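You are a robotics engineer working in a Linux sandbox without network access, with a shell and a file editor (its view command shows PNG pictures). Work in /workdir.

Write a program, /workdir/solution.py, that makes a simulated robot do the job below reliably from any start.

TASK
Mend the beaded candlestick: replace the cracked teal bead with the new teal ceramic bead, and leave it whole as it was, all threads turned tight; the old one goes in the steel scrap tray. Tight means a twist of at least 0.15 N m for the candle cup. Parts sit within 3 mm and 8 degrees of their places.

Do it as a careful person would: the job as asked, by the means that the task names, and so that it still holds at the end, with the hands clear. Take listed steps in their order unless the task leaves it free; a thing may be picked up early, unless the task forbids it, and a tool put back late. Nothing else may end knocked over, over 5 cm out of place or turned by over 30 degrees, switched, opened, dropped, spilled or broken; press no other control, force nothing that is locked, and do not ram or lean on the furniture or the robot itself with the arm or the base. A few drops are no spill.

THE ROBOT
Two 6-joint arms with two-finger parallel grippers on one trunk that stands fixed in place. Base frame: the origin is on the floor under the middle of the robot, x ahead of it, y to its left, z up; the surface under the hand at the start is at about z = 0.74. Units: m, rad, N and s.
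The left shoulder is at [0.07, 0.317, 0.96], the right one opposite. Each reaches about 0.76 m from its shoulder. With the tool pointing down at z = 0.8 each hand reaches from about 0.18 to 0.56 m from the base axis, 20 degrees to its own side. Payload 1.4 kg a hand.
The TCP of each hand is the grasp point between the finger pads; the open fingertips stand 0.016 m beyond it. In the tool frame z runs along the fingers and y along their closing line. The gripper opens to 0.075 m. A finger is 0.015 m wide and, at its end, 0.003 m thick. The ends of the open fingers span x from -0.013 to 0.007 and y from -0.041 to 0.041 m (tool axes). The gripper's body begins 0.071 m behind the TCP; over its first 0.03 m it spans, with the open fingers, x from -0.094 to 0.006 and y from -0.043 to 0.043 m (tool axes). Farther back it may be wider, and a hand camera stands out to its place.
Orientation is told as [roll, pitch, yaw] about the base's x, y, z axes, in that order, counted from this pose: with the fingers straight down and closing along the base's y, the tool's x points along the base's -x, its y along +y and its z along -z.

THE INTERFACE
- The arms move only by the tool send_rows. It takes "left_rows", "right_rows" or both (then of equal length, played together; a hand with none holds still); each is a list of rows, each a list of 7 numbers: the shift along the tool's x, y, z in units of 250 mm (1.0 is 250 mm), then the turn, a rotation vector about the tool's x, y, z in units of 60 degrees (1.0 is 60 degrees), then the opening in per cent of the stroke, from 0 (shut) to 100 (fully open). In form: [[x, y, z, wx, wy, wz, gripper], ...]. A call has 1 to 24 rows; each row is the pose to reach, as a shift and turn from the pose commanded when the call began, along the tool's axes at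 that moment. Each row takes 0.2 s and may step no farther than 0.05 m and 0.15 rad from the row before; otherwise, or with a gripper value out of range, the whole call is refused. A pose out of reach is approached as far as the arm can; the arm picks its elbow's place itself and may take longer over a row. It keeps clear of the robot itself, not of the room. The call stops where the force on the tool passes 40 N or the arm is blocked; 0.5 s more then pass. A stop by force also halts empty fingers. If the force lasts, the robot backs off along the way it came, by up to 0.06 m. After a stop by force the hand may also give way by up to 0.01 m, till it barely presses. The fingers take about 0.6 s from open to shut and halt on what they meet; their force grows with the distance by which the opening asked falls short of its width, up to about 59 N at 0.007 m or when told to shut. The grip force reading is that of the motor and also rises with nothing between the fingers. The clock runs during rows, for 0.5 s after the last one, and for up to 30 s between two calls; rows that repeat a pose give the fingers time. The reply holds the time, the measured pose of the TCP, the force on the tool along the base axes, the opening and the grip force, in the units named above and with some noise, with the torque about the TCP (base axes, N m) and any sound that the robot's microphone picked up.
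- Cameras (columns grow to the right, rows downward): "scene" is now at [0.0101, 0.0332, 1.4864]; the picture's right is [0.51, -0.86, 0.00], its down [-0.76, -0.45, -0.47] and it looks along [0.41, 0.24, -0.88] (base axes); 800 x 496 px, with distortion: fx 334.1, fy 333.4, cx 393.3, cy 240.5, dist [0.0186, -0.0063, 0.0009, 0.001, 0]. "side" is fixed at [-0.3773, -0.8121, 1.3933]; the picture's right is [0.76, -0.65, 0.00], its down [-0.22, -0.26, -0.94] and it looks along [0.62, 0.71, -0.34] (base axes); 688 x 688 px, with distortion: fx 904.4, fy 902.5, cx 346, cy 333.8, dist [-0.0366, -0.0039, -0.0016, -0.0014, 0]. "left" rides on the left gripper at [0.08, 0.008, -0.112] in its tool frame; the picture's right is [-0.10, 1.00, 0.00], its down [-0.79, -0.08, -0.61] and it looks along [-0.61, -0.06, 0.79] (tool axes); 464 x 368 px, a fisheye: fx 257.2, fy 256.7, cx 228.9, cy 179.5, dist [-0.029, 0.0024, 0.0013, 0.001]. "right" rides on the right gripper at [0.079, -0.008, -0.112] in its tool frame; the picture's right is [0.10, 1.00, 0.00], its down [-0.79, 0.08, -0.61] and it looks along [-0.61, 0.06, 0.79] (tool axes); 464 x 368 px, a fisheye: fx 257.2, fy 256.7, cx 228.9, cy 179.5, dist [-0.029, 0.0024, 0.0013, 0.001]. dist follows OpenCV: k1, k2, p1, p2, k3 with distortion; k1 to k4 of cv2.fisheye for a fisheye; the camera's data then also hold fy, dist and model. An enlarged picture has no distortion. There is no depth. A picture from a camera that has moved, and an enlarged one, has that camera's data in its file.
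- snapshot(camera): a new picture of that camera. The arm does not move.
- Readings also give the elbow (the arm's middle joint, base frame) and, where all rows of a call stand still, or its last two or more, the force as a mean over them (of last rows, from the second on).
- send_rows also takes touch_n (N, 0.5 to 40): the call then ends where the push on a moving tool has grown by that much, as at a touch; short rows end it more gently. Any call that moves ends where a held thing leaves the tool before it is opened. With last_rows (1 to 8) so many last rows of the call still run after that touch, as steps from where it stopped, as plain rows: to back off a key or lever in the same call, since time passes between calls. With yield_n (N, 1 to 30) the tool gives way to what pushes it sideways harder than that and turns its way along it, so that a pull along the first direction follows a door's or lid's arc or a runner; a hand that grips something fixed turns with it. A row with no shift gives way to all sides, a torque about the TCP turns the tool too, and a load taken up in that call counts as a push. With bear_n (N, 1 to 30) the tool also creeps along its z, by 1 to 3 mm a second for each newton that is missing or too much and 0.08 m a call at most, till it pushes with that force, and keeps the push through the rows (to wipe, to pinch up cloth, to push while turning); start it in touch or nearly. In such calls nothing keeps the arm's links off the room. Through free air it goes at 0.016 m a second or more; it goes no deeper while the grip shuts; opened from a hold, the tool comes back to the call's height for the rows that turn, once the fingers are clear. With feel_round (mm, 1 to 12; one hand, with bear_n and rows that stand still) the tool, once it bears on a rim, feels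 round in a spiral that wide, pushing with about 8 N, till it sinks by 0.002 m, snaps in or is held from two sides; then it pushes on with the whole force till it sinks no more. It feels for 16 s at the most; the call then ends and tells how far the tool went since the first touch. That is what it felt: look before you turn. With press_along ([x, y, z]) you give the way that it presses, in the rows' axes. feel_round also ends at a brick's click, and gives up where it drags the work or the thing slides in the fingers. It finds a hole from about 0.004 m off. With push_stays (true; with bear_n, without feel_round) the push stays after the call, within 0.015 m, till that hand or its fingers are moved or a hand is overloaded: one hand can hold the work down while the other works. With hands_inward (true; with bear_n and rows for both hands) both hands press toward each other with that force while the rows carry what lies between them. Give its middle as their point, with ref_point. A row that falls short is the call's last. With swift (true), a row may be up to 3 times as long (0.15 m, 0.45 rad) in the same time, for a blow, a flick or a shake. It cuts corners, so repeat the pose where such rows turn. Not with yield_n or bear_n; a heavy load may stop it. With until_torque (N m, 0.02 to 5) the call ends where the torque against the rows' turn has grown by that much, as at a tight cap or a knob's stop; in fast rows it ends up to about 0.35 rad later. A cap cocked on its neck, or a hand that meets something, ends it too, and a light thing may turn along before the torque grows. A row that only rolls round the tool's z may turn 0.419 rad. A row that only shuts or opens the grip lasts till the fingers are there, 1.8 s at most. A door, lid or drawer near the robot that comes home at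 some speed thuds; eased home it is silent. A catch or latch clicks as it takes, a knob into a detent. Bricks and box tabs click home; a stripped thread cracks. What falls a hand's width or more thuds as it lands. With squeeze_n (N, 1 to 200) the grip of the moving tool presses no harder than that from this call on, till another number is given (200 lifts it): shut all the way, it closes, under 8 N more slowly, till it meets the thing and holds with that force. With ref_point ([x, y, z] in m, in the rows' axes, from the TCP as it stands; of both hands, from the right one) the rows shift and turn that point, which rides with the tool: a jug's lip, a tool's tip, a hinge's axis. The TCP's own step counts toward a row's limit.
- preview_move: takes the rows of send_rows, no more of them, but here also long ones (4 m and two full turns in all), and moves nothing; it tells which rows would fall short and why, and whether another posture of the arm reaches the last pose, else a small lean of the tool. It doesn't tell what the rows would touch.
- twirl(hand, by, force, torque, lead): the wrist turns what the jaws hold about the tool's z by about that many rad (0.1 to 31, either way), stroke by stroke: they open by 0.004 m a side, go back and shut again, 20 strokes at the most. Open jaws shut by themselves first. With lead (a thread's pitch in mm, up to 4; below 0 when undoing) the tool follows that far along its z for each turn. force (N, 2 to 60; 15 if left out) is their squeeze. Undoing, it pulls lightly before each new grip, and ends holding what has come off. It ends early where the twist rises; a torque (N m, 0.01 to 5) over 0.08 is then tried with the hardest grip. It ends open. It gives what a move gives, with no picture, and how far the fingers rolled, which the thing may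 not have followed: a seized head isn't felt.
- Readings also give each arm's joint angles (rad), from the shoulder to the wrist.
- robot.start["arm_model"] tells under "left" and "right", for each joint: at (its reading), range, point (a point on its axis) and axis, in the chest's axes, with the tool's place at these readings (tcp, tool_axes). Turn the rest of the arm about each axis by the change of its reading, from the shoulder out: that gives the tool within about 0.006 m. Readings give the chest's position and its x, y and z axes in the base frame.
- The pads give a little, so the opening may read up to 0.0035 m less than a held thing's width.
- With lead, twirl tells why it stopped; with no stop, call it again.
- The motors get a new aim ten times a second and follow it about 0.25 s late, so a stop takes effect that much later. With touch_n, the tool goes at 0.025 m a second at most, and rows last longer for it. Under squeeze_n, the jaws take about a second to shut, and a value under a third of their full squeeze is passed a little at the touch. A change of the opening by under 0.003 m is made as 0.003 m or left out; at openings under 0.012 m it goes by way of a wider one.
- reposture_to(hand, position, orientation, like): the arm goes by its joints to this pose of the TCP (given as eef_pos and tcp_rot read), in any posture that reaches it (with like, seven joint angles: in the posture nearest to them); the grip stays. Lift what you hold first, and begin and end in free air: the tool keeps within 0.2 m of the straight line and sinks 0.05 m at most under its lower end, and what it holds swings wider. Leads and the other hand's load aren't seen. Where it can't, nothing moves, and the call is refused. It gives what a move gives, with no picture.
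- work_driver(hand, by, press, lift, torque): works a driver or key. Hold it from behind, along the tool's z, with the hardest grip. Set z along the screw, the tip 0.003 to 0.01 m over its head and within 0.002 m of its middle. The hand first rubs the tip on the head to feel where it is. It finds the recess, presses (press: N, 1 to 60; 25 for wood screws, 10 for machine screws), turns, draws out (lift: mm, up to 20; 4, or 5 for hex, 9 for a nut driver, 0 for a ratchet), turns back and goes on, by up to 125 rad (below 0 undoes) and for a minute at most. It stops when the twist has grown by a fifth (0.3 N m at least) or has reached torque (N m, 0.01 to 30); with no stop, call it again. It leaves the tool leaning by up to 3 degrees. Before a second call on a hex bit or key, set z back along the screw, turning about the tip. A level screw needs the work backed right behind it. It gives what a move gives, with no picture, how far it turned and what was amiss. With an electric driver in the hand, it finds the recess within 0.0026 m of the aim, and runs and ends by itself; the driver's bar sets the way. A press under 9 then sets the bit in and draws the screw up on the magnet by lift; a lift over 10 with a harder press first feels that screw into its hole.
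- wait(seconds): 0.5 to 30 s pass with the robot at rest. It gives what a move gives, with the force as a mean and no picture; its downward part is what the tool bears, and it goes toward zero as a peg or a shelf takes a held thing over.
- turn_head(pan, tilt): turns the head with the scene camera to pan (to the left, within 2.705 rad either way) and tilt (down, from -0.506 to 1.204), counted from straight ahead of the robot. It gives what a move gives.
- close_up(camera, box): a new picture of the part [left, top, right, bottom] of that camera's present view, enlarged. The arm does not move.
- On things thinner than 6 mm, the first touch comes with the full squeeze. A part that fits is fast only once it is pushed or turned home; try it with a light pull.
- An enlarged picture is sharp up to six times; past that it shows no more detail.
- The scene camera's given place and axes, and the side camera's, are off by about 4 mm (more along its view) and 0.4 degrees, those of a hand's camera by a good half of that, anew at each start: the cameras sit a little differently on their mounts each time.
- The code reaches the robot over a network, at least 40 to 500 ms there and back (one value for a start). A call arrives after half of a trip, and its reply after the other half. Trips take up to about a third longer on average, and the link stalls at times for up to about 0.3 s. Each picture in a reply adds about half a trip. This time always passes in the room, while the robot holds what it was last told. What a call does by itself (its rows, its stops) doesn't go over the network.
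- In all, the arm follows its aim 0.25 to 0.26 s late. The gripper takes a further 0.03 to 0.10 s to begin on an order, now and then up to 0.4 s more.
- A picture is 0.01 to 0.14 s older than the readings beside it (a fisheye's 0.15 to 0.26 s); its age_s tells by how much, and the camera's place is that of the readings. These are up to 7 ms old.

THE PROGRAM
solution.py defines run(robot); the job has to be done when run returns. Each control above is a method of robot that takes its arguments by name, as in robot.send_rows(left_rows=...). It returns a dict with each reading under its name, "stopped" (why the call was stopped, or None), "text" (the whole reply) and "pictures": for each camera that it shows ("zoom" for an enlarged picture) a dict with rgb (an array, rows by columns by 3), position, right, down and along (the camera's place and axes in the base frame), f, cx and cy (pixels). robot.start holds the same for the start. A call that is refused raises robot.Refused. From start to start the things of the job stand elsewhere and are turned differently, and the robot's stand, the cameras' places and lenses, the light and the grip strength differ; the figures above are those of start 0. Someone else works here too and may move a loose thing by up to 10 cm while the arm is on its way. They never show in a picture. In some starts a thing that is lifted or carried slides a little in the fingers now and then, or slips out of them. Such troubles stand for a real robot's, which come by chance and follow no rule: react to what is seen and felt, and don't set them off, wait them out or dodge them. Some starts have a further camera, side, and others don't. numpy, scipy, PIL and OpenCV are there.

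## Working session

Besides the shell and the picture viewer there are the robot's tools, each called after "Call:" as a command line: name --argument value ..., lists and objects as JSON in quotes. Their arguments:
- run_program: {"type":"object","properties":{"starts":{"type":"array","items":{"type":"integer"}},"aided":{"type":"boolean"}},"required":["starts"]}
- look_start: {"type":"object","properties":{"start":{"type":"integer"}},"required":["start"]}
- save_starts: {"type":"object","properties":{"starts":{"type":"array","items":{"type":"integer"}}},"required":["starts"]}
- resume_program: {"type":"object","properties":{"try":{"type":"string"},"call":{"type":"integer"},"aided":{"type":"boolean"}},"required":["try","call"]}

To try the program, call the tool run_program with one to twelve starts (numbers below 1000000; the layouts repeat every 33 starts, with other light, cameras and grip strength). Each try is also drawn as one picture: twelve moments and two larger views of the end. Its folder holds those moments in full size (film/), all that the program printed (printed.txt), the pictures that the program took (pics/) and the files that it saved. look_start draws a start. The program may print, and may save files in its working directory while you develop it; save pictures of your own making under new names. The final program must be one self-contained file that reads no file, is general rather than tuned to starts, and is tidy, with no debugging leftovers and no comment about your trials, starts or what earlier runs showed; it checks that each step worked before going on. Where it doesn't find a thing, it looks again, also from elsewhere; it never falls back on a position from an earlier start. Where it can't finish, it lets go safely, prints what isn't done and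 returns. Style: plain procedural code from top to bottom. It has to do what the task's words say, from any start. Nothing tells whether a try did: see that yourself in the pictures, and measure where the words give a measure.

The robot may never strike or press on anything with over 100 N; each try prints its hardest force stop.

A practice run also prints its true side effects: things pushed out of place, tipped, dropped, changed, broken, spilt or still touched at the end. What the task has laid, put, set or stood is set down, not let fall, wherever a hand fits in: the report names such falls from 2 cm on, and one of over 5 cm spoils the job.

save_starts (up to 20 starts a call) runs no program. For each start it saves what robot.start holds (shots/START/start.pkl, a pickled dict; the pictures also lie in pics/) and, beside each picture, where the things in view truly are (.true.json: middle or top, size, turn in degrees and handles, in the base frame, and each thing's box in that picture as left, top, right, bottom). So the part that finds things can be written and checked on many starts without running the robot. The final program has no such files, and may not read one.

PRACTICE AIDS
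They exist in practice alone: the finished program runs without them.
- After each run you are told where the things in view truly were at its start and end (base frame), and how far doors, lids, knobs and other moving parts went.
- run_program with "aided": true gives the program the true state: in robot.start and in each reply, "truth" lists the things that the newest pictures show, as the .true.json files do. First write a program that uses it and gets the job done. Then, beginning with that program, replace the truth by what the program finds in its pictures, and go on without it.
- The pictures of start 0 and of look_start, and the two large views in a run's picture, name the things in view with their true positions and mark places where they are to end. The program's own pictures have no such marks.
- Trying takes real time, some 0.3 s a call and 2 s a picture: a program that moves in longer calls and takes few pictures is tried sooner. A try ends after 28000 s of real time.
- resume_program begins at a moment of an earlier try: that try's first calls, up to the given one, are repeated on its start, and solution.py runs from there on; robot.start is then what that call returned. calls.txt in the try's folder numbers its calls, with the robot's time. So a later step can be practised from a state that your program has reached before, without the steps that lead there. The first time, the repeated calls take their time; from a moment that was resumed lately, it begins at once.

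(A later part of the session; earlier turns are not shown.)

```bash
cd /workdir; cat dev/src/1_head.py dev/src/2_vision.py
```

```text
"""Mend the beaded candlestick: swap its cracked teal bead for the new one and screw the cup tight.

The head camera maps the bench. The hand cameras place each part exactly, by fitting its known
outline to the edges in an enlarged picture. Lengths are in m, except in the outlines (mm).
"""
import time
from types import SimpleNamespace

import cv2
import numpy as np
from scipy.spatial.transform import Rotation
import sys; sys.path.insert(0, '/workdir/dev'); import dbg  #DEV

MM = 0.001
UP = np.array([0.0, 0.0, 1.0])
FINGERS_DOWN = np.diag([-1.0, 1.0, -1.0])
JOINTS = [0, 1, 3, 4, 5, 6]   # the readings that belong to real joints
STROKE = 0.075                # of the gripper
FINGERTIP = 0.0155            # beyond the TCP
PALM = 0.0615                 # free depth behind the TCP

FOOT_TOP = 0.022
ROD_TOP = 0.154
THREAD_START = 0.149          # height of the cup's base where it takes the thread
PITCH = 0.001
BROKEN = ["blue", "spacer", "old", "spacer", "red", "white", "cup"]
MENDED = ["blue", "spacer", "new", "spacer", "red", "white", "cup"]

WORK_RADIUS = 0.40            # within this, an upright hand reaches over the rod
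CRUISE = 0.21                 # height of the TCP over the table between places
HOVER = 0.06                  # of the hand over the place where it grips
HALF_TWIST = 1.8              # wrist roll to either side in a screwing stroke
TIGHT = 0.35                  # N m

CELL = 0.0025
GRID = np.dstack(np.meshgrid(np.arange(0.15, 0.85, CELL), np.arange(-0.7, 0.75, CELL), indexing="ij"))
CIRCLE = np.stack([f(np.linspace(0, 2 * np.pi, 96, endpoint=False)) for f in (np.cos, np.sin)], 1)


class Mishap(Exception):
    """A step failed in a way that a new look and another try may mend."""


class Stuck(Exception):
    """The job cannot go on."""


# ---------------------------------------------------------------- shapes
# A shape has solids (profiles of radius and height, turned about z), rings (radius, height),
# lines (3-D polylines) and hiders (solids that only cover the rest).

def bead(colour, radius, height, side, end, hole, tip):
    """A barrel-shaped bead; tip is how high above its base the fingertips take it."""
    a = np.linspace(-np.pi / 2, np.pi / 2, 25)
    profile = np.c_[radius * np.abs(np.cos(a)) ** (2 / side),
                    height / 2 * (1 + np.sign(a) * np.abs(np.sin(a)) ** (2 / end))]
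    return SimpleNamespace(colour=colour, width=2 * radius * MM, radius=radius * MM, height=height * MM,
                           tip=tip * MM, solids=[profile * MM], rings=[np.array(hole) * MM])


PARTS = {
    "blue": bead("blue", 19.7, 25, 6.4, 2.2, (3.7, 23.7), 4),
    "spacer": bead("brass", 13.4, 12, 4.0, 2.7, (4.8, 11.9), 2),
    "old": bead("teal", 21.6, 31, 6.2, 2.7, (3.7, 29.7), 8),
    "new": bead("teal", 21.6, 31, 6.2, 2.7, (3.7, 29.7), 12),
    "red": bead("red", 17.6, 23, 6.5, 2.35, (3.7, 21.7), 3.5),
    "white": bead("white", 14.08, 18, 5.2, 3.6, (3.7, 16.7), 2.5),
    "cup": SimpleNamespace(
        colour="brass", width=29.5 * MM, radius=23.5 * MM, height=38 * MM, tip=15.5 * MM,
        solids=[np.array(p) * MM for p in ([(8.9, 0), (8.9, 12)], [(21.8, 10.5), (23.5, 13)],
                                           [(14.4, 10.5), (14.4, 37)], [(15.5, 36), (15.5, 38)])],
        rings=[np.array((10.9, 38)) * MM]),
}
FOOT = [np.array(p) * MM for p in ([(49.95, 1.5), (49.95, 8)], [(43, 11.2), (39.8, 13.5), (18, 18.1)],
                                   [(18, 18.1), (14, 22)])]
ROD = np.array([(2.5, 22), (2.5, 153), (1.6, 154)]) * MM


def seat(stack):
    """Height over the table at which the next part would sit on this stack."""
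    return FOOT_TOP + sum(PARTS[name].height for name in stack)


def raised(solids, height):
    return [s + [0, height] for s in solids]


def part_shape(name):
    return {"solids": PARTS[name].solids, "rings": PARTS[name].rings}


def stick_shape(stack, with_beads=False):
    """The candlestick. Its beads have play on the rod, so for exact work they only hide things."""
    beads = [s for i, name in enumerate(stack) if name != "cup"
             for s in raised(PARTS[name].solids, seat(stack[:i]))]
    shape = {"solids": FOOT + [ROD], "rings": []}
    if "cup" in stack:
        shape = {"solids": FOOT + raised(PARTS["cup"].solids, seat(stack[:-1])),
                 "rings": raised(PARTS["cup"].rings, seat(stack[:-1]))}
    if with_beads:
        return {**shape, "solids": shape["solids"] + beads}
    return {**shape, "hiders": [s + [1.5 * MM, 0] for s in beads]}


def tray_shape():
    """The tray's rim, its long side along x."""
    quarter = CIRCLE[:25:4] * 12
    rim = np.concatenate([(quarter + [53, 43])[::order] * signs
                          for signs, order in (((1, 1), 1), ((-1, 1), -1), ((-1, -1), 1), ((1, -1), -1))])
    rim = np.c_[rim, np.full(len(rim), 20)] * MM
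    return {"lines": [np.r_[rim, rim[:1]]]}


def finger_shape(gap):
    """The edges of both fingertips that the hand's camera sees, in the tool frame."""
    y = gap / 2 / MM
    edges = ([(x, y, z) for x, z in ((5.7, 15.6), (-3, 15.7), (-5.1, 15), (-8, 12), (-11, 8.6), (-17.8, 0.9))],
             [(6.7, y + 2.95, 13.8), (6.7, y + 7, -9)], [(6.7, y + 1.3, 15.3), (6.7, y + 2.3, 15.2)])
    return {"lines": [np.array(edge) * [MM, side * MM, MM] for side in (-1, 1) for edge in edges]}


def surface(profile, circle=CIRCLE):
    """Points all over the solid that a profile sweeps."""
    heights = np.repeat(profile[:, None, 1:], len(circle), 1)
    return np.concatenate([profile[:, None, :1] * circle, heights], 2).reshape(-1, 3)


def extent(shape, place, axes=np.eye(3)):
    points = [surface(s, CIRCLE[::6]) for s in shape.get("solids", [])] + shape.get("lines", [])
    return np.concatenate(points) @ axes.T + place


# ---------------------------------------------------------------- rotations

def turn(vector):
    return cv2.Rodrigues(np.asarray(vector, float))[0]


def turn_of(axes):
    return Rotation.from_matrix(axes).as_rotvec()


def facing(yaw, lean=0.0):
    """Tool axes with the fingers down, leaning out by lean toward the heading yaw."""
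    return turn(UP * yaw) @ FINGERS_DOWN @ turn([0, -lean, 0])


def yaw_and_lean(axes):
    yaw = np.arctan2(-axes[0, 1], axes[1, 1])
    return yaw, np.arctan2(axes[:2, 2] @ [np.cos(yaw), np.sin(yaw)], -axes[2, 2])


def apart(a, b):
    """Distance along the table."""
    return np.linalg.norm((np.asarray(a)[..., :2] - np.asarray(b)[..., :2]), axis=-1)


# ---------------------------------------------------------------- pictures

def camera_axes(pic):
    return np.array([pic["right"], pic["down"], pic["along"]], float)


def project(pic, points):
    x = (np.asarray(points, float) - pic["position"]) @ camera_axes(pic).T
    if pic.get("model") == "fisheye":
        r = np.hypot(x[..., 0], x[..., 1]) + 1e-12
        angle = np.arctan2(r, x[..., 2])
        u = x[..., :2] * (angle * np.polyval([*pic["dist"][::-1], 1], angle ** 2) / r)[..., None]
    else:
        u = x[..., :2] / np.maximum(x[..., 2:], 1e-3)
        if "dist" in pic:
            k1, k2, p1, p2, k3 = pic["dist"]
            a, b, r2 = u[..., 0], u[..., 1], (u ** 2).sum(-1)
            gain = np.polyval([k3, k2, k1, 1], np.minimum(r2, 4))
            u = np.stack([a * gain + 2 * p1 * a * b + p2 * (r2 + 2 * a * a),
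                          b * gain + p1 * (r2 + 2 * b * b) + 2 * p2 * a * b], -1)
    return u * [pic["f"], pic.get("fy", pic["f"])] + [pic["cx"], pic["cy"]]


def sample(image, pixels):
    pixels = pixels.astype(np.float32)
    return cv2.remap(image, pixels[..., 0], pixels[..., 1], cv2.INTER_LINEAR)


def tints(rgb):
    """Log ratios of blue to green and of green to red, and the brightness."""
    r, g, b = np.moveaxis(np.asarray(rgb, np.float32) + 4, -1, 0)
    return np.log(b / g), np.log(g / r), r + g + b


def has_colour(rgb, colour):
    blue, green, light = tints(rgb)
    return {"teal": (green > 0.25) & (blue < 0.25),
            "blue": (green > -0.3) & (blue > 0.3),
            "red": (green < -0.65) & (blue > -0.45),
            "white": (np.abs(green) < 0.3) & (np.abs(blue + 0.1) < 0.3) & (light > 200),
            "brass": (green > -0.75) & (green < 0.05) & (blue < -0.55)}[colour]


def in_view(pic, points):
    """Which points lie inside the picture, and not behind the hand that carries the camera."""
    pixels = project(pic, points)
    seen = ((pixels > 3) & (pixels < np.array(pic["rgb"].shape[1::-1]) - 4)).all(1)
    if "hand" in pic:
        tcp, axes, gap = pic["hand"]
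        eye, ends = (pic["position"] - tcp) @ axes / MM, (points - tcp) @ axes / MM
        ray = ends - eye
        across = np.where(np.abs(ray[:, 1]) < 1e-6, 1e-6, ray[:, 1])
        for depth in (-0.7, 1.5, 4, 7, 11, 15):
            share = (np.sign(across) * (gap / 2 / MM + depth) - eye[1]) / across
            x, _, z = (eye + ray * share[:, None]).T
            seen &= ~((share < 1) & (x < 8) & (z < 17) & (x - z > -21) & (depth < 4.5 + 0.18 * (15.5 - z)))
        seen &= eye[0] + ray[:, 0] * (-PALM / MM - eye[2]) / np.maximum(ray[:, 2], 1e-6) > 8
    return seen


def covered(points, eye, solids):
    """Which points (in the shape's frame) lie behind its solids."""
    way = eye - points
    way /= np.linalg.norm(way, axis=1)[:, None]
    steps = np.r_[np.arange(1, 30, 1.0), np.arange(30, 170, 2.0)] * MM
    trail = points[:, None] + way[:, None] * steps[:, None]
    radius, hidden = np.hypot(trail[..., 0], trail[..., 1]), np.zeros(len(points), bool)
    for s in solids:
        hidden |= (radius < np.interp(trail[..., 2], s[:, 1], s[:, 0], left=0, right=0) - 0.25 * MM).any(1)
    return hidden


def space_out(points, pixels, spacing):
    """Points evenly spaced along a polyline in the picture, with the line's normals there."""
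    edges = np.diff(pixels, axis=0)
    lengths = np.linalg.norm(edges, axis=1) + 1e-9
    run_up = np.r_[0, np.cumsum(lengths)]
    at = np.arange(min(spacing, run_up[-1]) / 2, run_up[-1] - 1e-3, max(spacing, run_up[-1] / 200))
    i = np.searchsorted(run_up, at, side="right") - 1
    share = ((at - run_up[i]) / lengths[i])[:, None]
    return points[i] * (1 - share) + points[i + 1] * share, np.c_[edges[i, 1], -edges[i, 0]] / lengths[i, None]


def outline(pic, shape, place, axes):
    """The visible outline: points (as offsets from place) and their normals in the picture."""
    pieces = []
    for profile in shape.get("solids", []) + [ring[None] for ring in shape.get("rings", [])]:
        points = surface(profile)
        pixels = project(pic, points @ axes.T + place)
        hull = cv2.convexHull(pixels.astype(np.float32), returnPoints=False)[:, 0]
        hull = np.r_[hull, hull[0]]
        pieces.append(space_out(points[hull], pixels[hull], 4))
    for line in shape.get("lines", []):
        pieces.append(space_out(line, project(pic, line @ axes.T + place), 2))
    points, normals = map(np.concatenate, zip(*pieces))
    hidden = covered(points, (pic["position"] - place) @ axes, shape.get("solids", []) + shape.get("hiders", []))
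    return points[~hidden] @ axes.T, normals[~hidden]


def gradients(pic, blur):
    if blur not in pic:
        lab = cv2.GaussianBlur(cv2.cvtColor(pic["rgb"].astype(np.float32) / 255, cv2.COLOR_RGB2Lab), (0, 0), blur)
        pic[blur] = [cv2.Sobel(lab, cv2.CV_32F, dx, 1 - dx, scale=1 / 8) for dx in (1, 0)]
    return pic[blur]


def best_shift(pic, pixels, normals, reach):
    """The shift, up to reach pixels, that lays an outline best on edges of the same direction."""
    gx, gy = gradients(pic, 1.5)
    xx, yy, xy = (gx * gx).sum(-1), (gy * gy).sum(-1), (gx * gy).sum(-1)
    field = cv2.GaussianBlur(np.dstack([xx - yy, 2 * xy]) / (xx + yy + 1)[..., None], (0, 0), 2)
    (height, width), reach = xx.shape, int(reach)
    field = np.pad(field, ((2 * reach,) * 2, (2 * reach,) * 2, (0, 0)))
    votes = np.zeros((2 * reach + 1,) * 2, np.float32)
    for (u, v), (a, b) in zip(np.round(pixels).astype(int), normals):
        if -reach <= u < width + reach and -reach <= v < height + reach:
            window = field[v + reach:v + 3 * reach + 1, u + reach:u + 3 * reach + 1]
            votes += window @ np.float32([a * a - b * b, 2 * a * b])
    return np.array(np.unravel_index(votes.argmax(), votes.shape))[::-1] - reach


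def edge_offsets(pic, pixels, normals, spread):
    """For each outline point: how far along its normal the likeliest edge lies, and how sure that is."""
    steps = np.arange(-np.ceil(2.5 * spread) - 1, np.ceil(2.5 * spread) + 1.1, 0.5)
    probes = pixels[:, None] + normals[:, None] * steps[:, None]
    tangents = np.c_[-normals[:, 1], normals[:, 0]][:, None]
    gx, gy = (sum(sample(g, probes + k * tangents) for k in (-1.5, 0, 1.5)) / 3 for g in gradients(pic, 1.0))
    nx, ny = normals[:, None, None, 0], normals[:, None, None, 1]
    strength = np.sqrt(np.maximum(((gx * nx + gy * ny) ** 2 - 3 * (gy * nx - gx * ny) ** 2).sum(-1), 0))
    peaks = np.zeros(strength.shape, bool)
    peaks[:, 1:-1] = (strength[:, 1:-1] >= strength[:, :-2]) & (strength[:, 1:-1] > strength[:, 2:])
    worth = peaks * strength / (strength + 1.5) * np.exp(-0.5 * (steps / spread) ** 2)
    i, j = np.arange(len(pixels)), np.clip(worth.argmax(1), 1, len(steps) - 2)
    before, top, after = strength[i, j - 1], strength[i, j], strength[i, j + 1]
    fine = np.clip(0.5 * (before - after) / np.minimum(before - 2 * top + after, -1e-6), -1, 1)
    return steps[j] + 0.5 * fine, worth[i, j]


def fit(pic, shape, place, axes=np.eye(3), reach=0.0, rise=0.02, tilt=0.004, spin=1e-4, spread=6.0):
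    """Fit a shape to a picture, from a guess that is off by up to reach across the view.

    rise, tilt and spin say how far its height and its turn may differ from the guess.
    """
    place, guess, guess_axes = np.array(place, float), np.array(place, float), axes
    if reach:
        offsets, normals = outline(pic, shape, place, axes)
        middle = offsets.mean(0) + place
        scale = (middle - pic["position"]) @ pic["along"] / pic["f"]
        shift = best_shift(pic, project(pic, offsets + place), normals, min(reach / scale, 150))
        ray = middle + camera_axes(pic)[:2].T @ shift * scale - pic["position"]
        place += pic["position"] + ray * (middle[2] - pic["position"][2]) / ray[2] - middle
    prior = np.diag(1 / np.array([0.05, 0.05, rise, tilt, tilt, spin]) ** 2)
    for sigma in np.geomspace(spread, 1.2, 8):
        offsets, normals = outline(pic, shape, place, axes)
        seen = in_view(pic, offsets + place)
        if seen.sum() < 12:
            return SimpleNamespace(place=place, axes=axes, score=0.0)
        offsets, normals = offsets[seen], normals[seen]
        pixels = project(pic, offsets + place)
        misses, worth = edge_offsets(pic, pixels, normals, sigma)
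        motions = (*np.eye(3), *[np.cross(axis, offsets) for axis in axes.T])
        slopes = np.stack([((project(pic, offsets + place + 1e-5 * m) - pixels) * normals).sum(1) / 1e-5
                           for m in motions], 1)
        pull, step = prior @ np.r_[guess - place, turn_of(axes.T @ guess_axes)], np.zeros(6)
        for _ in range(4):
            weights = worth / (1 + ((misses - slopes @ step) / (0.6 * sigma)) ** 2) / (10 * sigma)
            step = np.linalg.solve(slopes.T @ (slopes * weights[:, None]) + prior,
                                   slopes.T @ (weights * misses) + pull)
        place, axes = place + step[:3], axes @ turn(step[3:])
    found = SimpleNamespace(place=place, axes=axes, score=worth.mean() * min(1, 2.5 * seen.mean()))
    dbg.fitted(pic, shape, guess, guess_axes, found, pixels, worth, reach, rise, tilt)  #DEV
    return found


def colour_share(pic, name, found):
    """How much of a part's body, where it was found, has that part's colour."""
    part = PARTS[name]
    body = surface(np.array([(0.35 * part.width, 0.7 * part.height), (0.25 * part.width, 0.35 * part.height)]))
    return has_colour(sample(pic["rgb"], project(pic, body @ found.axes.T + found.place)[None]), part.colour).mean()


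def is_part(pic, name, found):
    dbg.log('   is', name, 'score %.2f colour %.2f' % (found.score, colour_share(pic, name, found)))  #DEV
    return found.score > 0.4 and colour_share(pic, name, found) > 0.45
```

```bash
cd /workdir; cat dev/src/3_arms.py dev/src/4_bench.py
```

```text
# ---------------------------------------------------------------- the arms

def new_job(robot):
    job = SimpleNamespace(robot=robot, now=dict(robot.start), arms=[], table=0.74, stack=list(BROKEN),
                          stick=None, tray=None, loose={}, mishaps=0, moved_at=0.0)
    chest = np.array(robot.start["chest position"])
    for name in ("left", "right"):
        model, pic = robot.start["arm_model"][name], robot.start["pictures"][name]
        arm = SimpleNamespace(
            job=job, name=name, zero=np.array(model["at"])[JOINTS], limits=np.array(model["range"])[JOINTS],
            points=np.array(model["point"])[JOINTS] + chest, joint_axes=np.array(model["axis"])[JOINTS],
            tcp=np.array(model["tcp"]) + chest, axes=Rotation.from_matrix(np.array(model["tool_axes"]).T).as_matrix(),
            lens={key: pic[key] for key in ("f", "fy", "cx", "cy", "dist", "model", "rgb")},
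            offsets=np.zeros(6), mount=np.zeros(6), sightings=[], tips=None, gap=STROKE, held=None, grasp=None)
        _, tcp, axes = read_pose(arm)
        arm.eye = axes.T @ (pic["position"] - tcp)
        arm.eye_axes = Rotation.from_matrix(axes.T @ camera_axes(pic).T).as_matrix()
        job.arms.append(arm)
    return job


def call(job, control, **arguments):
    reply = getattr(job.robot, control)(**arguments)
    job.now.update(reply)
    dbg.called(job, control, reply)  #DEV
    return reply


def reading(arm, what):
    return np.array(arm.job.now[f"{arm.name}_{what}"])


def read_pose(arm):
    axes = Rotation.from_euler("xyz", reading(arm, "tcp_rot")).as_matrix() @ FINGERS_DOWN
    return reading(arm, "joint angles")[JOINTS], reading(arm, "eef_pos"), axes


def chain(arm, angles):
    """The tool's place and axes at these joint angles, then the joints' places and axes."""
    spin, shift, points, axes = np.eye(3), np.zeros(3), np.zeros((6, 3)), np.zeros((6, 3))
    for i in range(6):
        points[i], axes[i] = spin @ arm.points[i] + shift, spin @ arm.joint_axes[i]
        joint = turn(arm.joint_axes[i] * (angles[i] - arm.zero[i]))
        shift, spin = shift + spin @ (arm.points[i] - joint @ arm.points[i]), spin @ joint
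    return spin @ arm.tcp + shift, spin @ arm.axes, points, axes


def solve(arm, tcp, axes, angles):
    """Joint angles for a tool pose, or None."""
    angles = np.array(angles, float)
    for _ in range(30):
        place, tool, points, joint_axes = chain(arm, angles)
        miss = np.r_[tcp - place, 0.2 * cv2.Rodrigues(axes @ tool.T)[0][:, 0]]
        if miss @ miss < 1e-10:
            return angles
        slopes = np.vstack([np.cross(joint_axes, place - points).T, 0.2 * joint_axes.T])
        step = np.linalg.solve(slopes.T @ slopes + 1e-5 * np.eye(6), slopes.T @ miss)
        angles += step * min(1, 0.4 / np.abs(step).max())
    return None


def polar(arm, point):
    """Bearing and distance of a point from the arm's own upright axis."""
    x, y = (np.asarray(point)[..., :2] - arm.points[0, :2]).T
    return np.arctan2(y, x), np.hypot(x, y)


def reaches(arm, tcp, axes):
    bearing = polar(arm, tcp)[0]
    angles = solve(arm, tcp, axes, [-bearing, 0.6, 1.6, 0.9, 1.57, yaw_and_lean(axes)[0] - bearing])
    return angles is not None and angles[2] > 0.5 and (
        np.abs(angles - arm.offsets - arm.limits.mean(1)) < np.ptp(arm.limits, axis=1) / 2 - 0.05).all()


def true_pose(arm, angles, tcp, axes, offsets):
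    """A pose as read, corrected for the offsets of the joints."""
    read, true = chain(arm, angles), chain(arm, angles + offsets)
    return tcp + true[0] - read[0], true[1] @ read[1].T @ axes


def pose(arm):
    return true_pose(arm, *read_pose(arm), arm.offsets)


def eye_pose(arm, tcp, axes, mount):
    return tcp + axes @ (arm.eye + mount[:3]), axes @ turn(mount[3:]) @ arm.eye_axes


def holds(arm):
    return reading(arm, "finger_gap") > 0.3 * PARTS[arm.held].width


def play(arm, path, gaps=None, **options):
    """Run through true poses, one to a row. Returns whether the call was stopped early."""
    gaps = gaps or [arm.gap] * len(path)
    for first in range(0, len(path), 24):
        angles, rows = read_pose(arm)[0] + arm.offsets, []
        for tcp, axes in [pose(arm)] + path[first:first + 24]:
            solved = solve(arm, tcp, axes, angles)
            angles = angles if solved is None else solved
            rows.append(true_pose(arm, angles, tcp, axes, -arm.offsets))
        start, tool = rows[0]
        rows = [[*(tool.T @ (tcp - start) / 0.25), *(turn_of(tool.T @ axes) / (np.pi / 3)), 100 * gap / STROKE]
                for (tcp, axes), gap in zip(rows[1:], gaps[first:])]
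        reply = call(arm.job, "send_rows", **{f"{arm.name}_rows": np.round(rows, 6).tolist()}, **options)
        arm.gap, arm.job.moved_at = gaps[first + len(rows) - 1], reply["t"]
        dbg.moved(arm, pose(arm), path[first + len(rows) - 1], reply, options)  #DEV
        if arm.held and not holds(arm):
            raise Mishap(f"the {arm.held} part is not in the fingers")
        if reply["stopped"]:
            return True
        if np.linalg.norm(pose(arm)[0] - path[first + len(rows) - 1][0]) > 0.025:
            raise Mishap("the hand fell short of its aim")
    return False


def line(start, end, step=0.03, spin=0.12):
    """Poses along the straight way between two poses, without the first."""
    shift, twist = end[0] - start[0], turn_of(end[1] @ start[1].T)
    count = int(max(1, np.ceil(np.linalg.norm(shift) / step), np.ceil(np.linalg.norm(twist) / spin)))
    return [(start[0] + shift * k / count, turn(twist * k / count) @ start[1]) for k in range(1, count + 1)]


def move(arm, tcp, axes=None, step=0.03):
    now = pose(arm)
    if play(arm, line(now, (tcp, now[1] if axes is None else axes), step)):
        raise Mishap("the hand was stopped on its way")


def settle(arm, tcp, axes, within=0.0012):
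    """Move to a pose, and once more if the soft joints have left the hand short of it."""
    move(arm, tcp, axes, 0.02)
    if np.linalg.norm(pose(arm)[0] - tcp) > within:
        move(arm, tcp, axes)


def shut(arm, name, place, squeeze):
    """Grip the upright part that stands at this place, and check that it is between the fingers."""
    play(arm, [pose(arm)], [0.0], squeeze_n=squeeze)
    for _ in range(3):
        if reading(arm, "finger_force") < 0.5 * squeeze:
            play(arm, [pose(arm)] * 2)
    if abs(reading(arm, "finger_gap") + 0.0013 - PARTS[name].width) > 0.005:
        release(arm, PARTS[name].width + 0.02)
        raise Mishap(f"the fingers missed the {name} part")
    tcp, axes = pose(arm)
    arm.held, arm.grasp = name, (axes.T @ (place - tcp), axes.T)


def release(arm, gap):
    arm.held = None
    play(arm, [pose(arm)] * 2, [min(gap, STROKE)] * 2)


def grip_point(place, tip, axes):
    """Where the TCP goes for the fingertips to take an upright part at the height tip."""
    return place + UP * (tip + 0.004 + 0.006 * np.linalg.norm(axes[:2, 2])) - axes[:, 2] * (FINGERTIP - 0.004)


def way_up(arm, tcp):
    """The two corners of the way from a working place up to cruising height: straight up, then inward."""
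    top = max(tcp[2], arm.job.table + CRUISE)
    bearing, distance = polar(arm, tcp)
    inward = np.array([np.cos(bearing), np.sin(bearing), 0]) * max(0, distance - WORK_RADIUS - 0.005)
    return [np.r_[tcp[:2], min(tcp[2] + HOVER, top)], np.r_[(tcp - inward)[:2], top]]


def travel(arm, tcp, axes, gap=None):
    """Go up, swing round the arm's own axis, and come down to a pose."""
    start, tool = pose(arm)
    ups, downs = way_up(arm, start), way_up(arm, tcp)[::-1]
    ups[0] = ups[0] if reaches(arm, ups[0], tool) else start
    downs[1] = downs[1] if reaches(arm, downs[1], axes) else tcp
    ends = np.array([[*polar(arm, p), p[2], *yaw_and_lean(a)] for p, a in ((ups[-1], tool), (downs[0], axes))])
    corners = [(p, tool) for p in [start] + ups]
    count = int(np.ceil(np.abs((ends[1] - ends[0]) / [0.085, 0.035, 0.035, 0.11, 0.08]).max())) + 1
    for bearing, distance, z, yaw, lean in np.linspace(*ends, count):
        place = arm.points[0, :2] + distance * np.array([np.cos(bearing), np.sin(bearing)])
        corners.append((np.r_[place, z], facing(yaw, lean)))
    corners += [(p, axes) for p in downs + [tcp]]
    path, last = [], corners[0]
    for corner in corners[1:]:
        if np.linalg.norm(corner[0] - last[0]) > 0.002 or np.abs(corner[1] - last[1]).max() > 0.01:
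            path, last = path + line(last, corner, 0.045, 0.14), corner
    path.append((tcp, axes))
    gaps = [arm.gap if gap is None or p[2] < ups[-1][2] - 0.002 and k < 8 else gap for k, (p, _) in enumerate(path)]
    if play(arm, path, gaps[:-1] + [arm.gap if gap is None else gap]):
        raise Mishap("the hand was stopped on its way")


def tuck(arm):
    """Take the arm out to its own side, clear of the bench and of the head's view."""
    place = arm.points[0, :2] + [0.09, 0.23 * np.sign(arm.points[0, 1])]
    tcp = np.r_[place, arm.job.table + 0.26]
    if np.linalg.norm(pose(arm)[0] - tcp) > 0.03:
        travel(arm, tcp, facing(0.0))


def take_turn(arm):
    for other in arm.job.arms:
        if other is not arm:
            tuck(other)


# ---------------------------------------------------------------- looking from the hand

def hand_view(arm, pic):
    """A picture of the hand's camera, with the camera's true place."""
    tcp, axes = pose(arm)
    eye, eye_axes = eye_pose(arm, tcp, axes, arm.mount)
    return {**pic, "position": eye, "right": eye_axes[:, 0], "down": eye_axes[:, 1], "along": eye_axes[:, 2],
            "hand": (tcp, axes, reading(arm, "finger_gap"))}


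def zoom(job, camera, view, points, least):
    """An enlarged picture of these points. It waits for the arm to be still, as pictures come late."""
    time.sleep(max(0, job.moved_at + 0.45 - job.now["t"]))
    size = np.array(view["rgb"].shape[1::-1])
    pixels = project(view, points)
    low, high = pixels.min(0), pixels.max(0)
    side = int(np.clip((high - low).max() + 12, least, 300))
    left, top = np.clip((low + high - side) / 2, 0, size - side).astype(int).tolist()
    return dict(call(job, "close_up", camera=camera, box=[left, top, left + side, top + side])["pictures"]["zoom"])


def hand_zoom(arm, points, margin):
    points = np.concatenate([points + margin * np.r_[way, 0] for way in CIRCLE[::24]])
    return hand_view(arm, zoom(arm.job, arm.name, hand_view(arm, arm.lens), points, 78))


def find_fingertips(arm):
    """See where the hand's camera truly sits, from the fingertips in its picture."""
    tcp, axes = pose(arm)
    shape = finger_shape(reading(arm, "finger_gap"))
    pic = hand_zoom(arm, extent(shape, tcp, axes), 0.008)
    del pic["hand"]
    tips = fit(pic, shape, tcp, axes, reach=0.01, tilt=0.003, spin=0.003)
    dbg.log('tips', np.round(axes.T @ (tips.place - tcp) * 1000, 1), '%.2f' % tips.score)  #DEV
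    if tips.score > 0.55:
        arm.tips = camera_axes(pic) @ (tips.place - pic["position"])
        calibrate(arm)


def calibrate(arm):
    """Find the joints' offsets and the camera's mounting that best explain what the camera has seen."""
    def errors(x):
        offsets, mount, mark = x[:6], x[6:12], x[12:]
        misses = [offsets / np.radians([0.2, 0.4, 0.4, 2, 2, 2]), mount / ([0.003] * 3 + [0.004] * 3),
                  (mark - start[12:]) / [0.05, 0.05, 0.005]]
        if arm.tips is not None:
            eye, eye_axes = eye_pose(arm, np.zeros(3), np.eye(3), mount)
            misses.append((eye + eye_axes @ arm.tips) / 0.0003)
        for read, point, upright in arm.sightings:
            eye, eye_axes = eye_pose(arm, *true_pose(arm, *read, offsets), mount)
            misses += [(eye + eye_axes @ point - mark - 0.12 * UP) / 0.0006, (eye_axes @ upright)[:2] / 0.002]
        return np.concatenate(misses)

    x = start = np.r_[arm.offsets, arm.mount, arm.job.stick[:2], arm.job.table]
    for _ in range(3):
        misses = errors(x)
        slopes = np.stack([(errors(x + 1e-5 * way) - misses) / 1e-5 for way in np.eye(len(x))], 1)
        x = x - np.linalg.lstsq(slopes, misses, rcond=None)[0]
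    arm.offsets, arm.mount = x[:6], x[6:12]
    dbg.log('calib', np.round(np.degrees(x[:6]), 2), np.round(x[6:9] * 1000, 1), np.round(np.degrees(x[9:12]), 2), np.round(x[12:] * 1000, 1), 'rms %.2f' % errors(x).std())  #DEV
    return x[12:], errors(x).std()


def see_stick(arm, pic, reach=0.008, hiders=()):
    """The candlestick's place, from its foot and rod. A cup that is not at its seat only hides things."""
    job = arm.job
    shape = stick_shape([name for name in job.stack if name != "cup"])
    shape["hiders"] += list(hiders)
    found = fit(pic, shape, job.stick, reach=reach)
    dbg.log('   stick', np.round(found.place * 1000, 1), '%.2f' % found.score)  #DEV
    if found.score < 0.35:
        raise Mishap("the candlestick is not where it was")
    job.stick = found.place
    return found.place


def look_at_whole_stick(arm):
    """Find the candlestick with its cup on, even from a hand whose tilt is not yet known."""
    job = arm.job
    shape = stick_shape(job.stack, with_beads=True)
    pic = hand_zoom(arm, extent(shape, job.stick), 0.02)
    found = fit(pic, shape, job.stick, reach=0.03, tilt=0.06, spread=14)
    found = fit(pic, shape, found.place, found.axes, reach=0.005, tilt=0.06, spread=8)
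    dbg.log('whole', np.round(found.place * 1000, 1), np.round(np.degrees(found.axes[:2, 2]), 2), '%.2f' % found.score)  #DEV
    if found.score < 0.45:
        raise Mishap("the candlestick is not where it was")
    return pic, found


def see_held(arm, pic):
    """Find where the held part is now, as it may have slid in the fingers. Returns None if it is not seen."""
    tcp, axes = pose(arm)
    found = fit(pic, part_shape(arm.held), tcp + axes @ arm.grasp[0], axes @ arm.grasp[1], reach=0.008, tilt=0.08)
    dbg.log('   held', arm.held, np.round(axes.T @ (found.place - tcp) * 1000, 1), 'was', np.round(arm.grasp[0] * 1000, 1), 'tilt', np.round(np.degrees(found.axes[:2, 2]), 1))  #DEV
    if not is_part(pic, arm.held, found):
        return None
    arm.grasp = (axes.T @ (found.place - tcp), axes.T @ found.axes)
    return found


def held_extent(arm):
    tcp, axes = pose(arm)
    return extent(part_shape(arm.held), tcp + axes @ arm.grasp[0], axes @ arm.grasp[1])


# ---------------------------------------------------------------- the bench, from the head

def disc(radius):
    return cv2.getStructuringElement(cv2.MORPH_ELLIPSE, (2 * int(radius / CELL) + 1,) * 2)


def depth_inside(mask):
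    return cv2.distanceTransform(mask.astype(np.uint8), cv2.DIST_L2, 5) * CELL


def survey(job, pan=0.0):
    """With both arms out of the way, picture the bench from above and mark its bare wood."""
    for arm in job.arms:
        tuck(arm)
    job.moved_at = call(job, "turn_head", pan=pan, tilt=1.0)["t"]
    time.sleep(0.5)
    pic = dict(call(job, "snapshot", camera="scene")["pictures"]["scene"])
    top = sample(pic["rgb"], project(pic, np.dstack([GRID, np.full(GRID.shape[:2], job.table)])))
    top = cv2.GaussianBlur(top, (0, 0), 1.0)
    blue, green, light = tints(top)
    core = (np.abs(GRID - [0.42, 0]) < [0.15, 0.4]).all(2) & (light > 300) & (blue < -0.2)
    wood = ((blue - np.median(blue[core]) < 0.19) & (np.abs(green - np.median(green[core]) - 0.02) < 0.16)
            & (light > 0.55 * np.median(light[core])))
    _, labels, stats, _ = cv2.connectedComponentsWithStats(cv2.erode(wood.astype(np.uint8), disc(0.008)))
    bench = cv2.dilate((labels == 1 + stats[1:, cv2.CC_STAT_AREA].argmax()).astype(np.uint8), disc(0.008))
    beyond = depth_inside(depth_inside(bench == 0) < 0.075) < 0.075
    tall = beyond & (cv2.blur(light, (15, 15)) > 0.55 * np.median(light[core]))
    job.view = SimpleNamespace(pic=pic, top=top, wood=wood, bench=~beyond, room=depth_inside(~beyond),
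                               tall=np.c_[GRID[::6, ::6][tall[::6, ::6]],
                                          1.7 * depth_inside(beyond)[::6, ::6][tall[::6, ::6]]])
    dbg.surveyed(job)  #DEV


def blobs(job, mask, height):
    """Places on the bench of the blobs in a mask, if they are things with their middle at that height."""
    _, _, stats, middles = cv2.connectedComponentsWithStats(mask.astype(np.uint8))
    eye = job.view.pic["position"]
    places = []
    for area, (column, row) in zip(stats[1:, cv2.CC_STAT_AREA], middles[1:]):
        seen = GRID[int(round(row)), int(round(column))]
        place = np.r_[seen + (eye[:2] - seen) * height / (eye[2] - job.table), job.table]
        if area >= 6 and room_at(job, place) > 0.005:
            places.append(place)
    return places


def room_at(job, place):
    """Distance from a place to the bench's edge or to the large things that stand on it."""
    row, column = np.round((place[:2] - GRID[0, 0]) / CELL).astype(int)
    return job.view.room[row, column] if 0 <= row < GRID.shape[0] and 0 <= column < GRID.shape[1] else 0.0


def head_zoom(job, shape, place):
    points = np.concatenate([extent(shape, place + 0.02 * np.r_[way, 0]) for way in CIRCLE[::24]])
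    return zoom(job, "scene", job.view.pic, points, 100)


def spot_stick(job):
    """Look for the candlestick wherever its blue or its red bead may be."""
    shape, guesses = stick_shape(job.stack, with_beads=True), []
    for name in {"blue", "red"} & set(job.stack):
        height = seat(job.stack[:job.stack.index(name)]) + PARTS[name].height / 2
        guesses += blobs(job, has_colour(job.view.top, name), height)
    rough = [fit(job.view.pic, shape, guess, reach=0.02, rise=0.002, spread=2) for guess in guesses]
    for guess in sorted(rough, key=lambda found: -found.score)[:3]:
        found = fit(head_zoom(job, shape, guess.place), shape, guess.place, reach=0.02, rise=0.003, tilt=0.01)
        dbg.log('spot stick', np.round(found.place * 1000, 1), '%.2f %.2f' % (guess.score, found.score), len(rough))  #DEV
        if found.score > 0.42:
            job.stick = np.r_[found.place[:2], job.table]
            return True
    return False


def spot_part(job, name):
    """Look for a loose part among the blobs of its colour, the nearest to its last place first."""
    part, view = PARTS[name], job.view
    mask = has_colour(view.top, part.colour) & (~view.wood if part.colour == "white" else True)
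    mask = cv2.morphologyEx(mask.astype(np.uint8), cv2.MORPH_CLOSE, disc(0.006))
    guesses = [place for place in blobs(job, mask, part.height / 2)
               if all(apart(place, other) > 0.02 for key, other in job.loose.items() if key != name)
               and apart(place, job.tray[0]) > 0.06]
    for guess in sorted(guesses, key=lambda place: apart(place, job.loose.get(name, job.stick)))[:8]:
        pic = head_zoom(job, part_shape(name), guess)
        found = fit(pic, part_shape(name), guess, reach=0.015, rise=0.003, spread=4)
        dbg.log('spot', name, np.round(found.place * 1000, 1), len(guesses))  #DEV
        if is_part(pic, name, found) and not behind_stick(job, found.place):
            job.loose[name] = np.r_[found.place[:2], job.table]
            return True
    return False


def behind_stick(job, place):
    """Whether the head's line of sight to a place passes through the candlestick's rod."""
    ray = job.view.pic["position"] - place
    return apart(place + ray * np.linspace(0, 0.17, 20)[:, None] / ray[2], job.stick).min() < 0.018


def spot_tray(job):
    """The tray is a grey rectangle with wood all round it."""
    blue, green, _ = tints(job.view.top)
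    grey = (~job.view.wood & (np.abs(green) < 0.25) & (np.abs(blue) < 0.3)).astype(np.float32)
    cells = np.dstack(np.mgrid[-44:45, -44:45]) * CELL
    best, wood = (0.0,), job.view.wood.astype(np.float32)
    for yaw in np.arange(0, np.pi, np.pi / 18):
        outside = (np.abs(cells @ turn(UP * yaw)[:2, :2]) - [0.066, 0.056]).max(2)
        inner, ring = (outside < 0).astype(np.float32), (np.abs(outside - 0.014) < 0.008).astype(np.float32)
        match = cv2.filter2D(grey, -1, inner / inner.sum()) * cv2.filter2D(wood, -1, ring / ring.sum()) * job.view.bench
        best = max(best, (match.max(), yaw, match.argmax()))
    if best[0] < 0.5:
        return False
    seen, eye = GRID.reshape(-1, 2)[best[2]], job.view.pic["position"]
    job.tray = (np.r_[seen + (eye[:2] - seen) * 0.012 / (eye[2] - job.table), job.table], turn(UP * best[1]))
    dbg.log('spot tray', np.round(job.tray[0] * 1000, 1), np.round(np.degrees(best[1])), '%.2f' % best[0])  #DEV
    return True


def find_things(job, names):
    """Find the candlestick, the tray and these loose parts, looking again from other head poses."""
    for pan in (0.0, 0.35, -0.35):
        survey(job, pan)
        if spot_stick(job) and spot_tray(job) and all([spot_part(job, name) for name in names]):
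            return
    raise Stuck("the candlestick, the tray or a loose part is nowhere to be seen")


# ---------------------------------------------------------------- finding room

def obstacles(job, without=()):
    """What the hand has to keep clear of, as upright columns: x, y, radius and height."""
    columns = [(0.135, y, 0.025, 0.155) for y in np.arange(-0.4, 0.41, 0.02)]
    columns += [(x, y, 0.01, height) for x, y, height in job.view.tall if height < 0.3]
    columns += [(*place[:2], PARTS[name].radius, PARTS[name].height)
                for name, place in job.loose.items() if name not in without]
    if "stick" not in without:
        columns += [(*job.stick[:2], 0.05, FOOT_TOP), (*job.stick[:2], 0.024, max(seat(job.stack), ROD_TOP))]
    if "tray" not in without:
        columns += [(*(job.tray[0] + job.tray[1] @ [x, y, 0])[:2], 0.026, 0.02)
                    for x in (-0.043, -0.015, 0.015, 0.043) for y in (-0.033, 0, 0.033)]
    return np.array(columns)


def clearance(job, columns, tcp, axes, gap):
    """The least distance between the columns and the hand, taken as balls: x, y, z and radius in mm."""
    y = gap / 2 / MM
    half = np.array([(0, y + 2, 10, 6), (-8, y, -6, 13), (-22, y, -35, 22), (-65, y, -58, 20),
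                     (-12, 28, -80, 24), (-72, 28, -80, 24)])
    balls = np.r_[half, half * [1, -1, 1, 1], [(-44, 0, -130, 42), (-44, 0, -190, 55), (35, 0, -130, 22),
                                               (88, 0, -122, 34)]] * MM
    middles = balls[:, :3] @ axes.T + tcp
    heights = middles[:, 2] - job.table
    beside = np.maximum(apart(middles[:, None], columns) - columns[:, 2], 0)
    above = np.maximum(heights[:, None] - columns[:, 3], 0)
    return min((np.hypot(beside, above) - balls[:, 3:]).min(), (heights - balls[:, 3])[-1])


def best_grip(arm, places, tip, gap, without, leans=(0.0,)):
    """The tool axes that take an upright part at each of these places with most room, or None."""
    columns, best = obstacles(arm.job, without), (-np.inf, None)
    for lean in leans:
        for twist in (0, 0.4, -0.4, 0.8, -0.8, 1.2, -1.2, 1.55, -1.55):
            axes, cost = facing(polar(arm, places[0])[0] + twist, lean), 0.003 * abs(twist) + 0.04 * lean
            if 0.025 - cost < best[0]:
                continue
            points = []
            for place in places:
                tcp = grip_point(place, tip, axes)
                above, top = way_up(arm, tcp)
                points += [tcp, (tcp + above) / 2, above, (above + top) / 2, top]
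            room = min(0.025, *[clearance(arm.job, columns, p, axes, gap) for p in points])
            if room > 0.006 and room - cost > best[0] and all(reaches(arm, p, axes) for p in points[::2] + points[-1:]):
                best = (room - cost, axes)
    return best[1]


def free_places(job, radius, cost, without):
    """Places on the bench with room for a round thing, the cheapest first."""
    places = np.dstack([GRID, np.full(GRID.shape[:2], job.table)])[::6, ::6][job.view.room[::6, ::6] > radius + 0.025]
    columns = obstacles(job, without)
    places = places[(apart(places[:, None], columns) - columns[:, 2]).min(1) > radius + 0.03]
    costs = cost(places)
    return places[np.argsort(costs)][:min(120, np.isfinite(costs).sum())]
```

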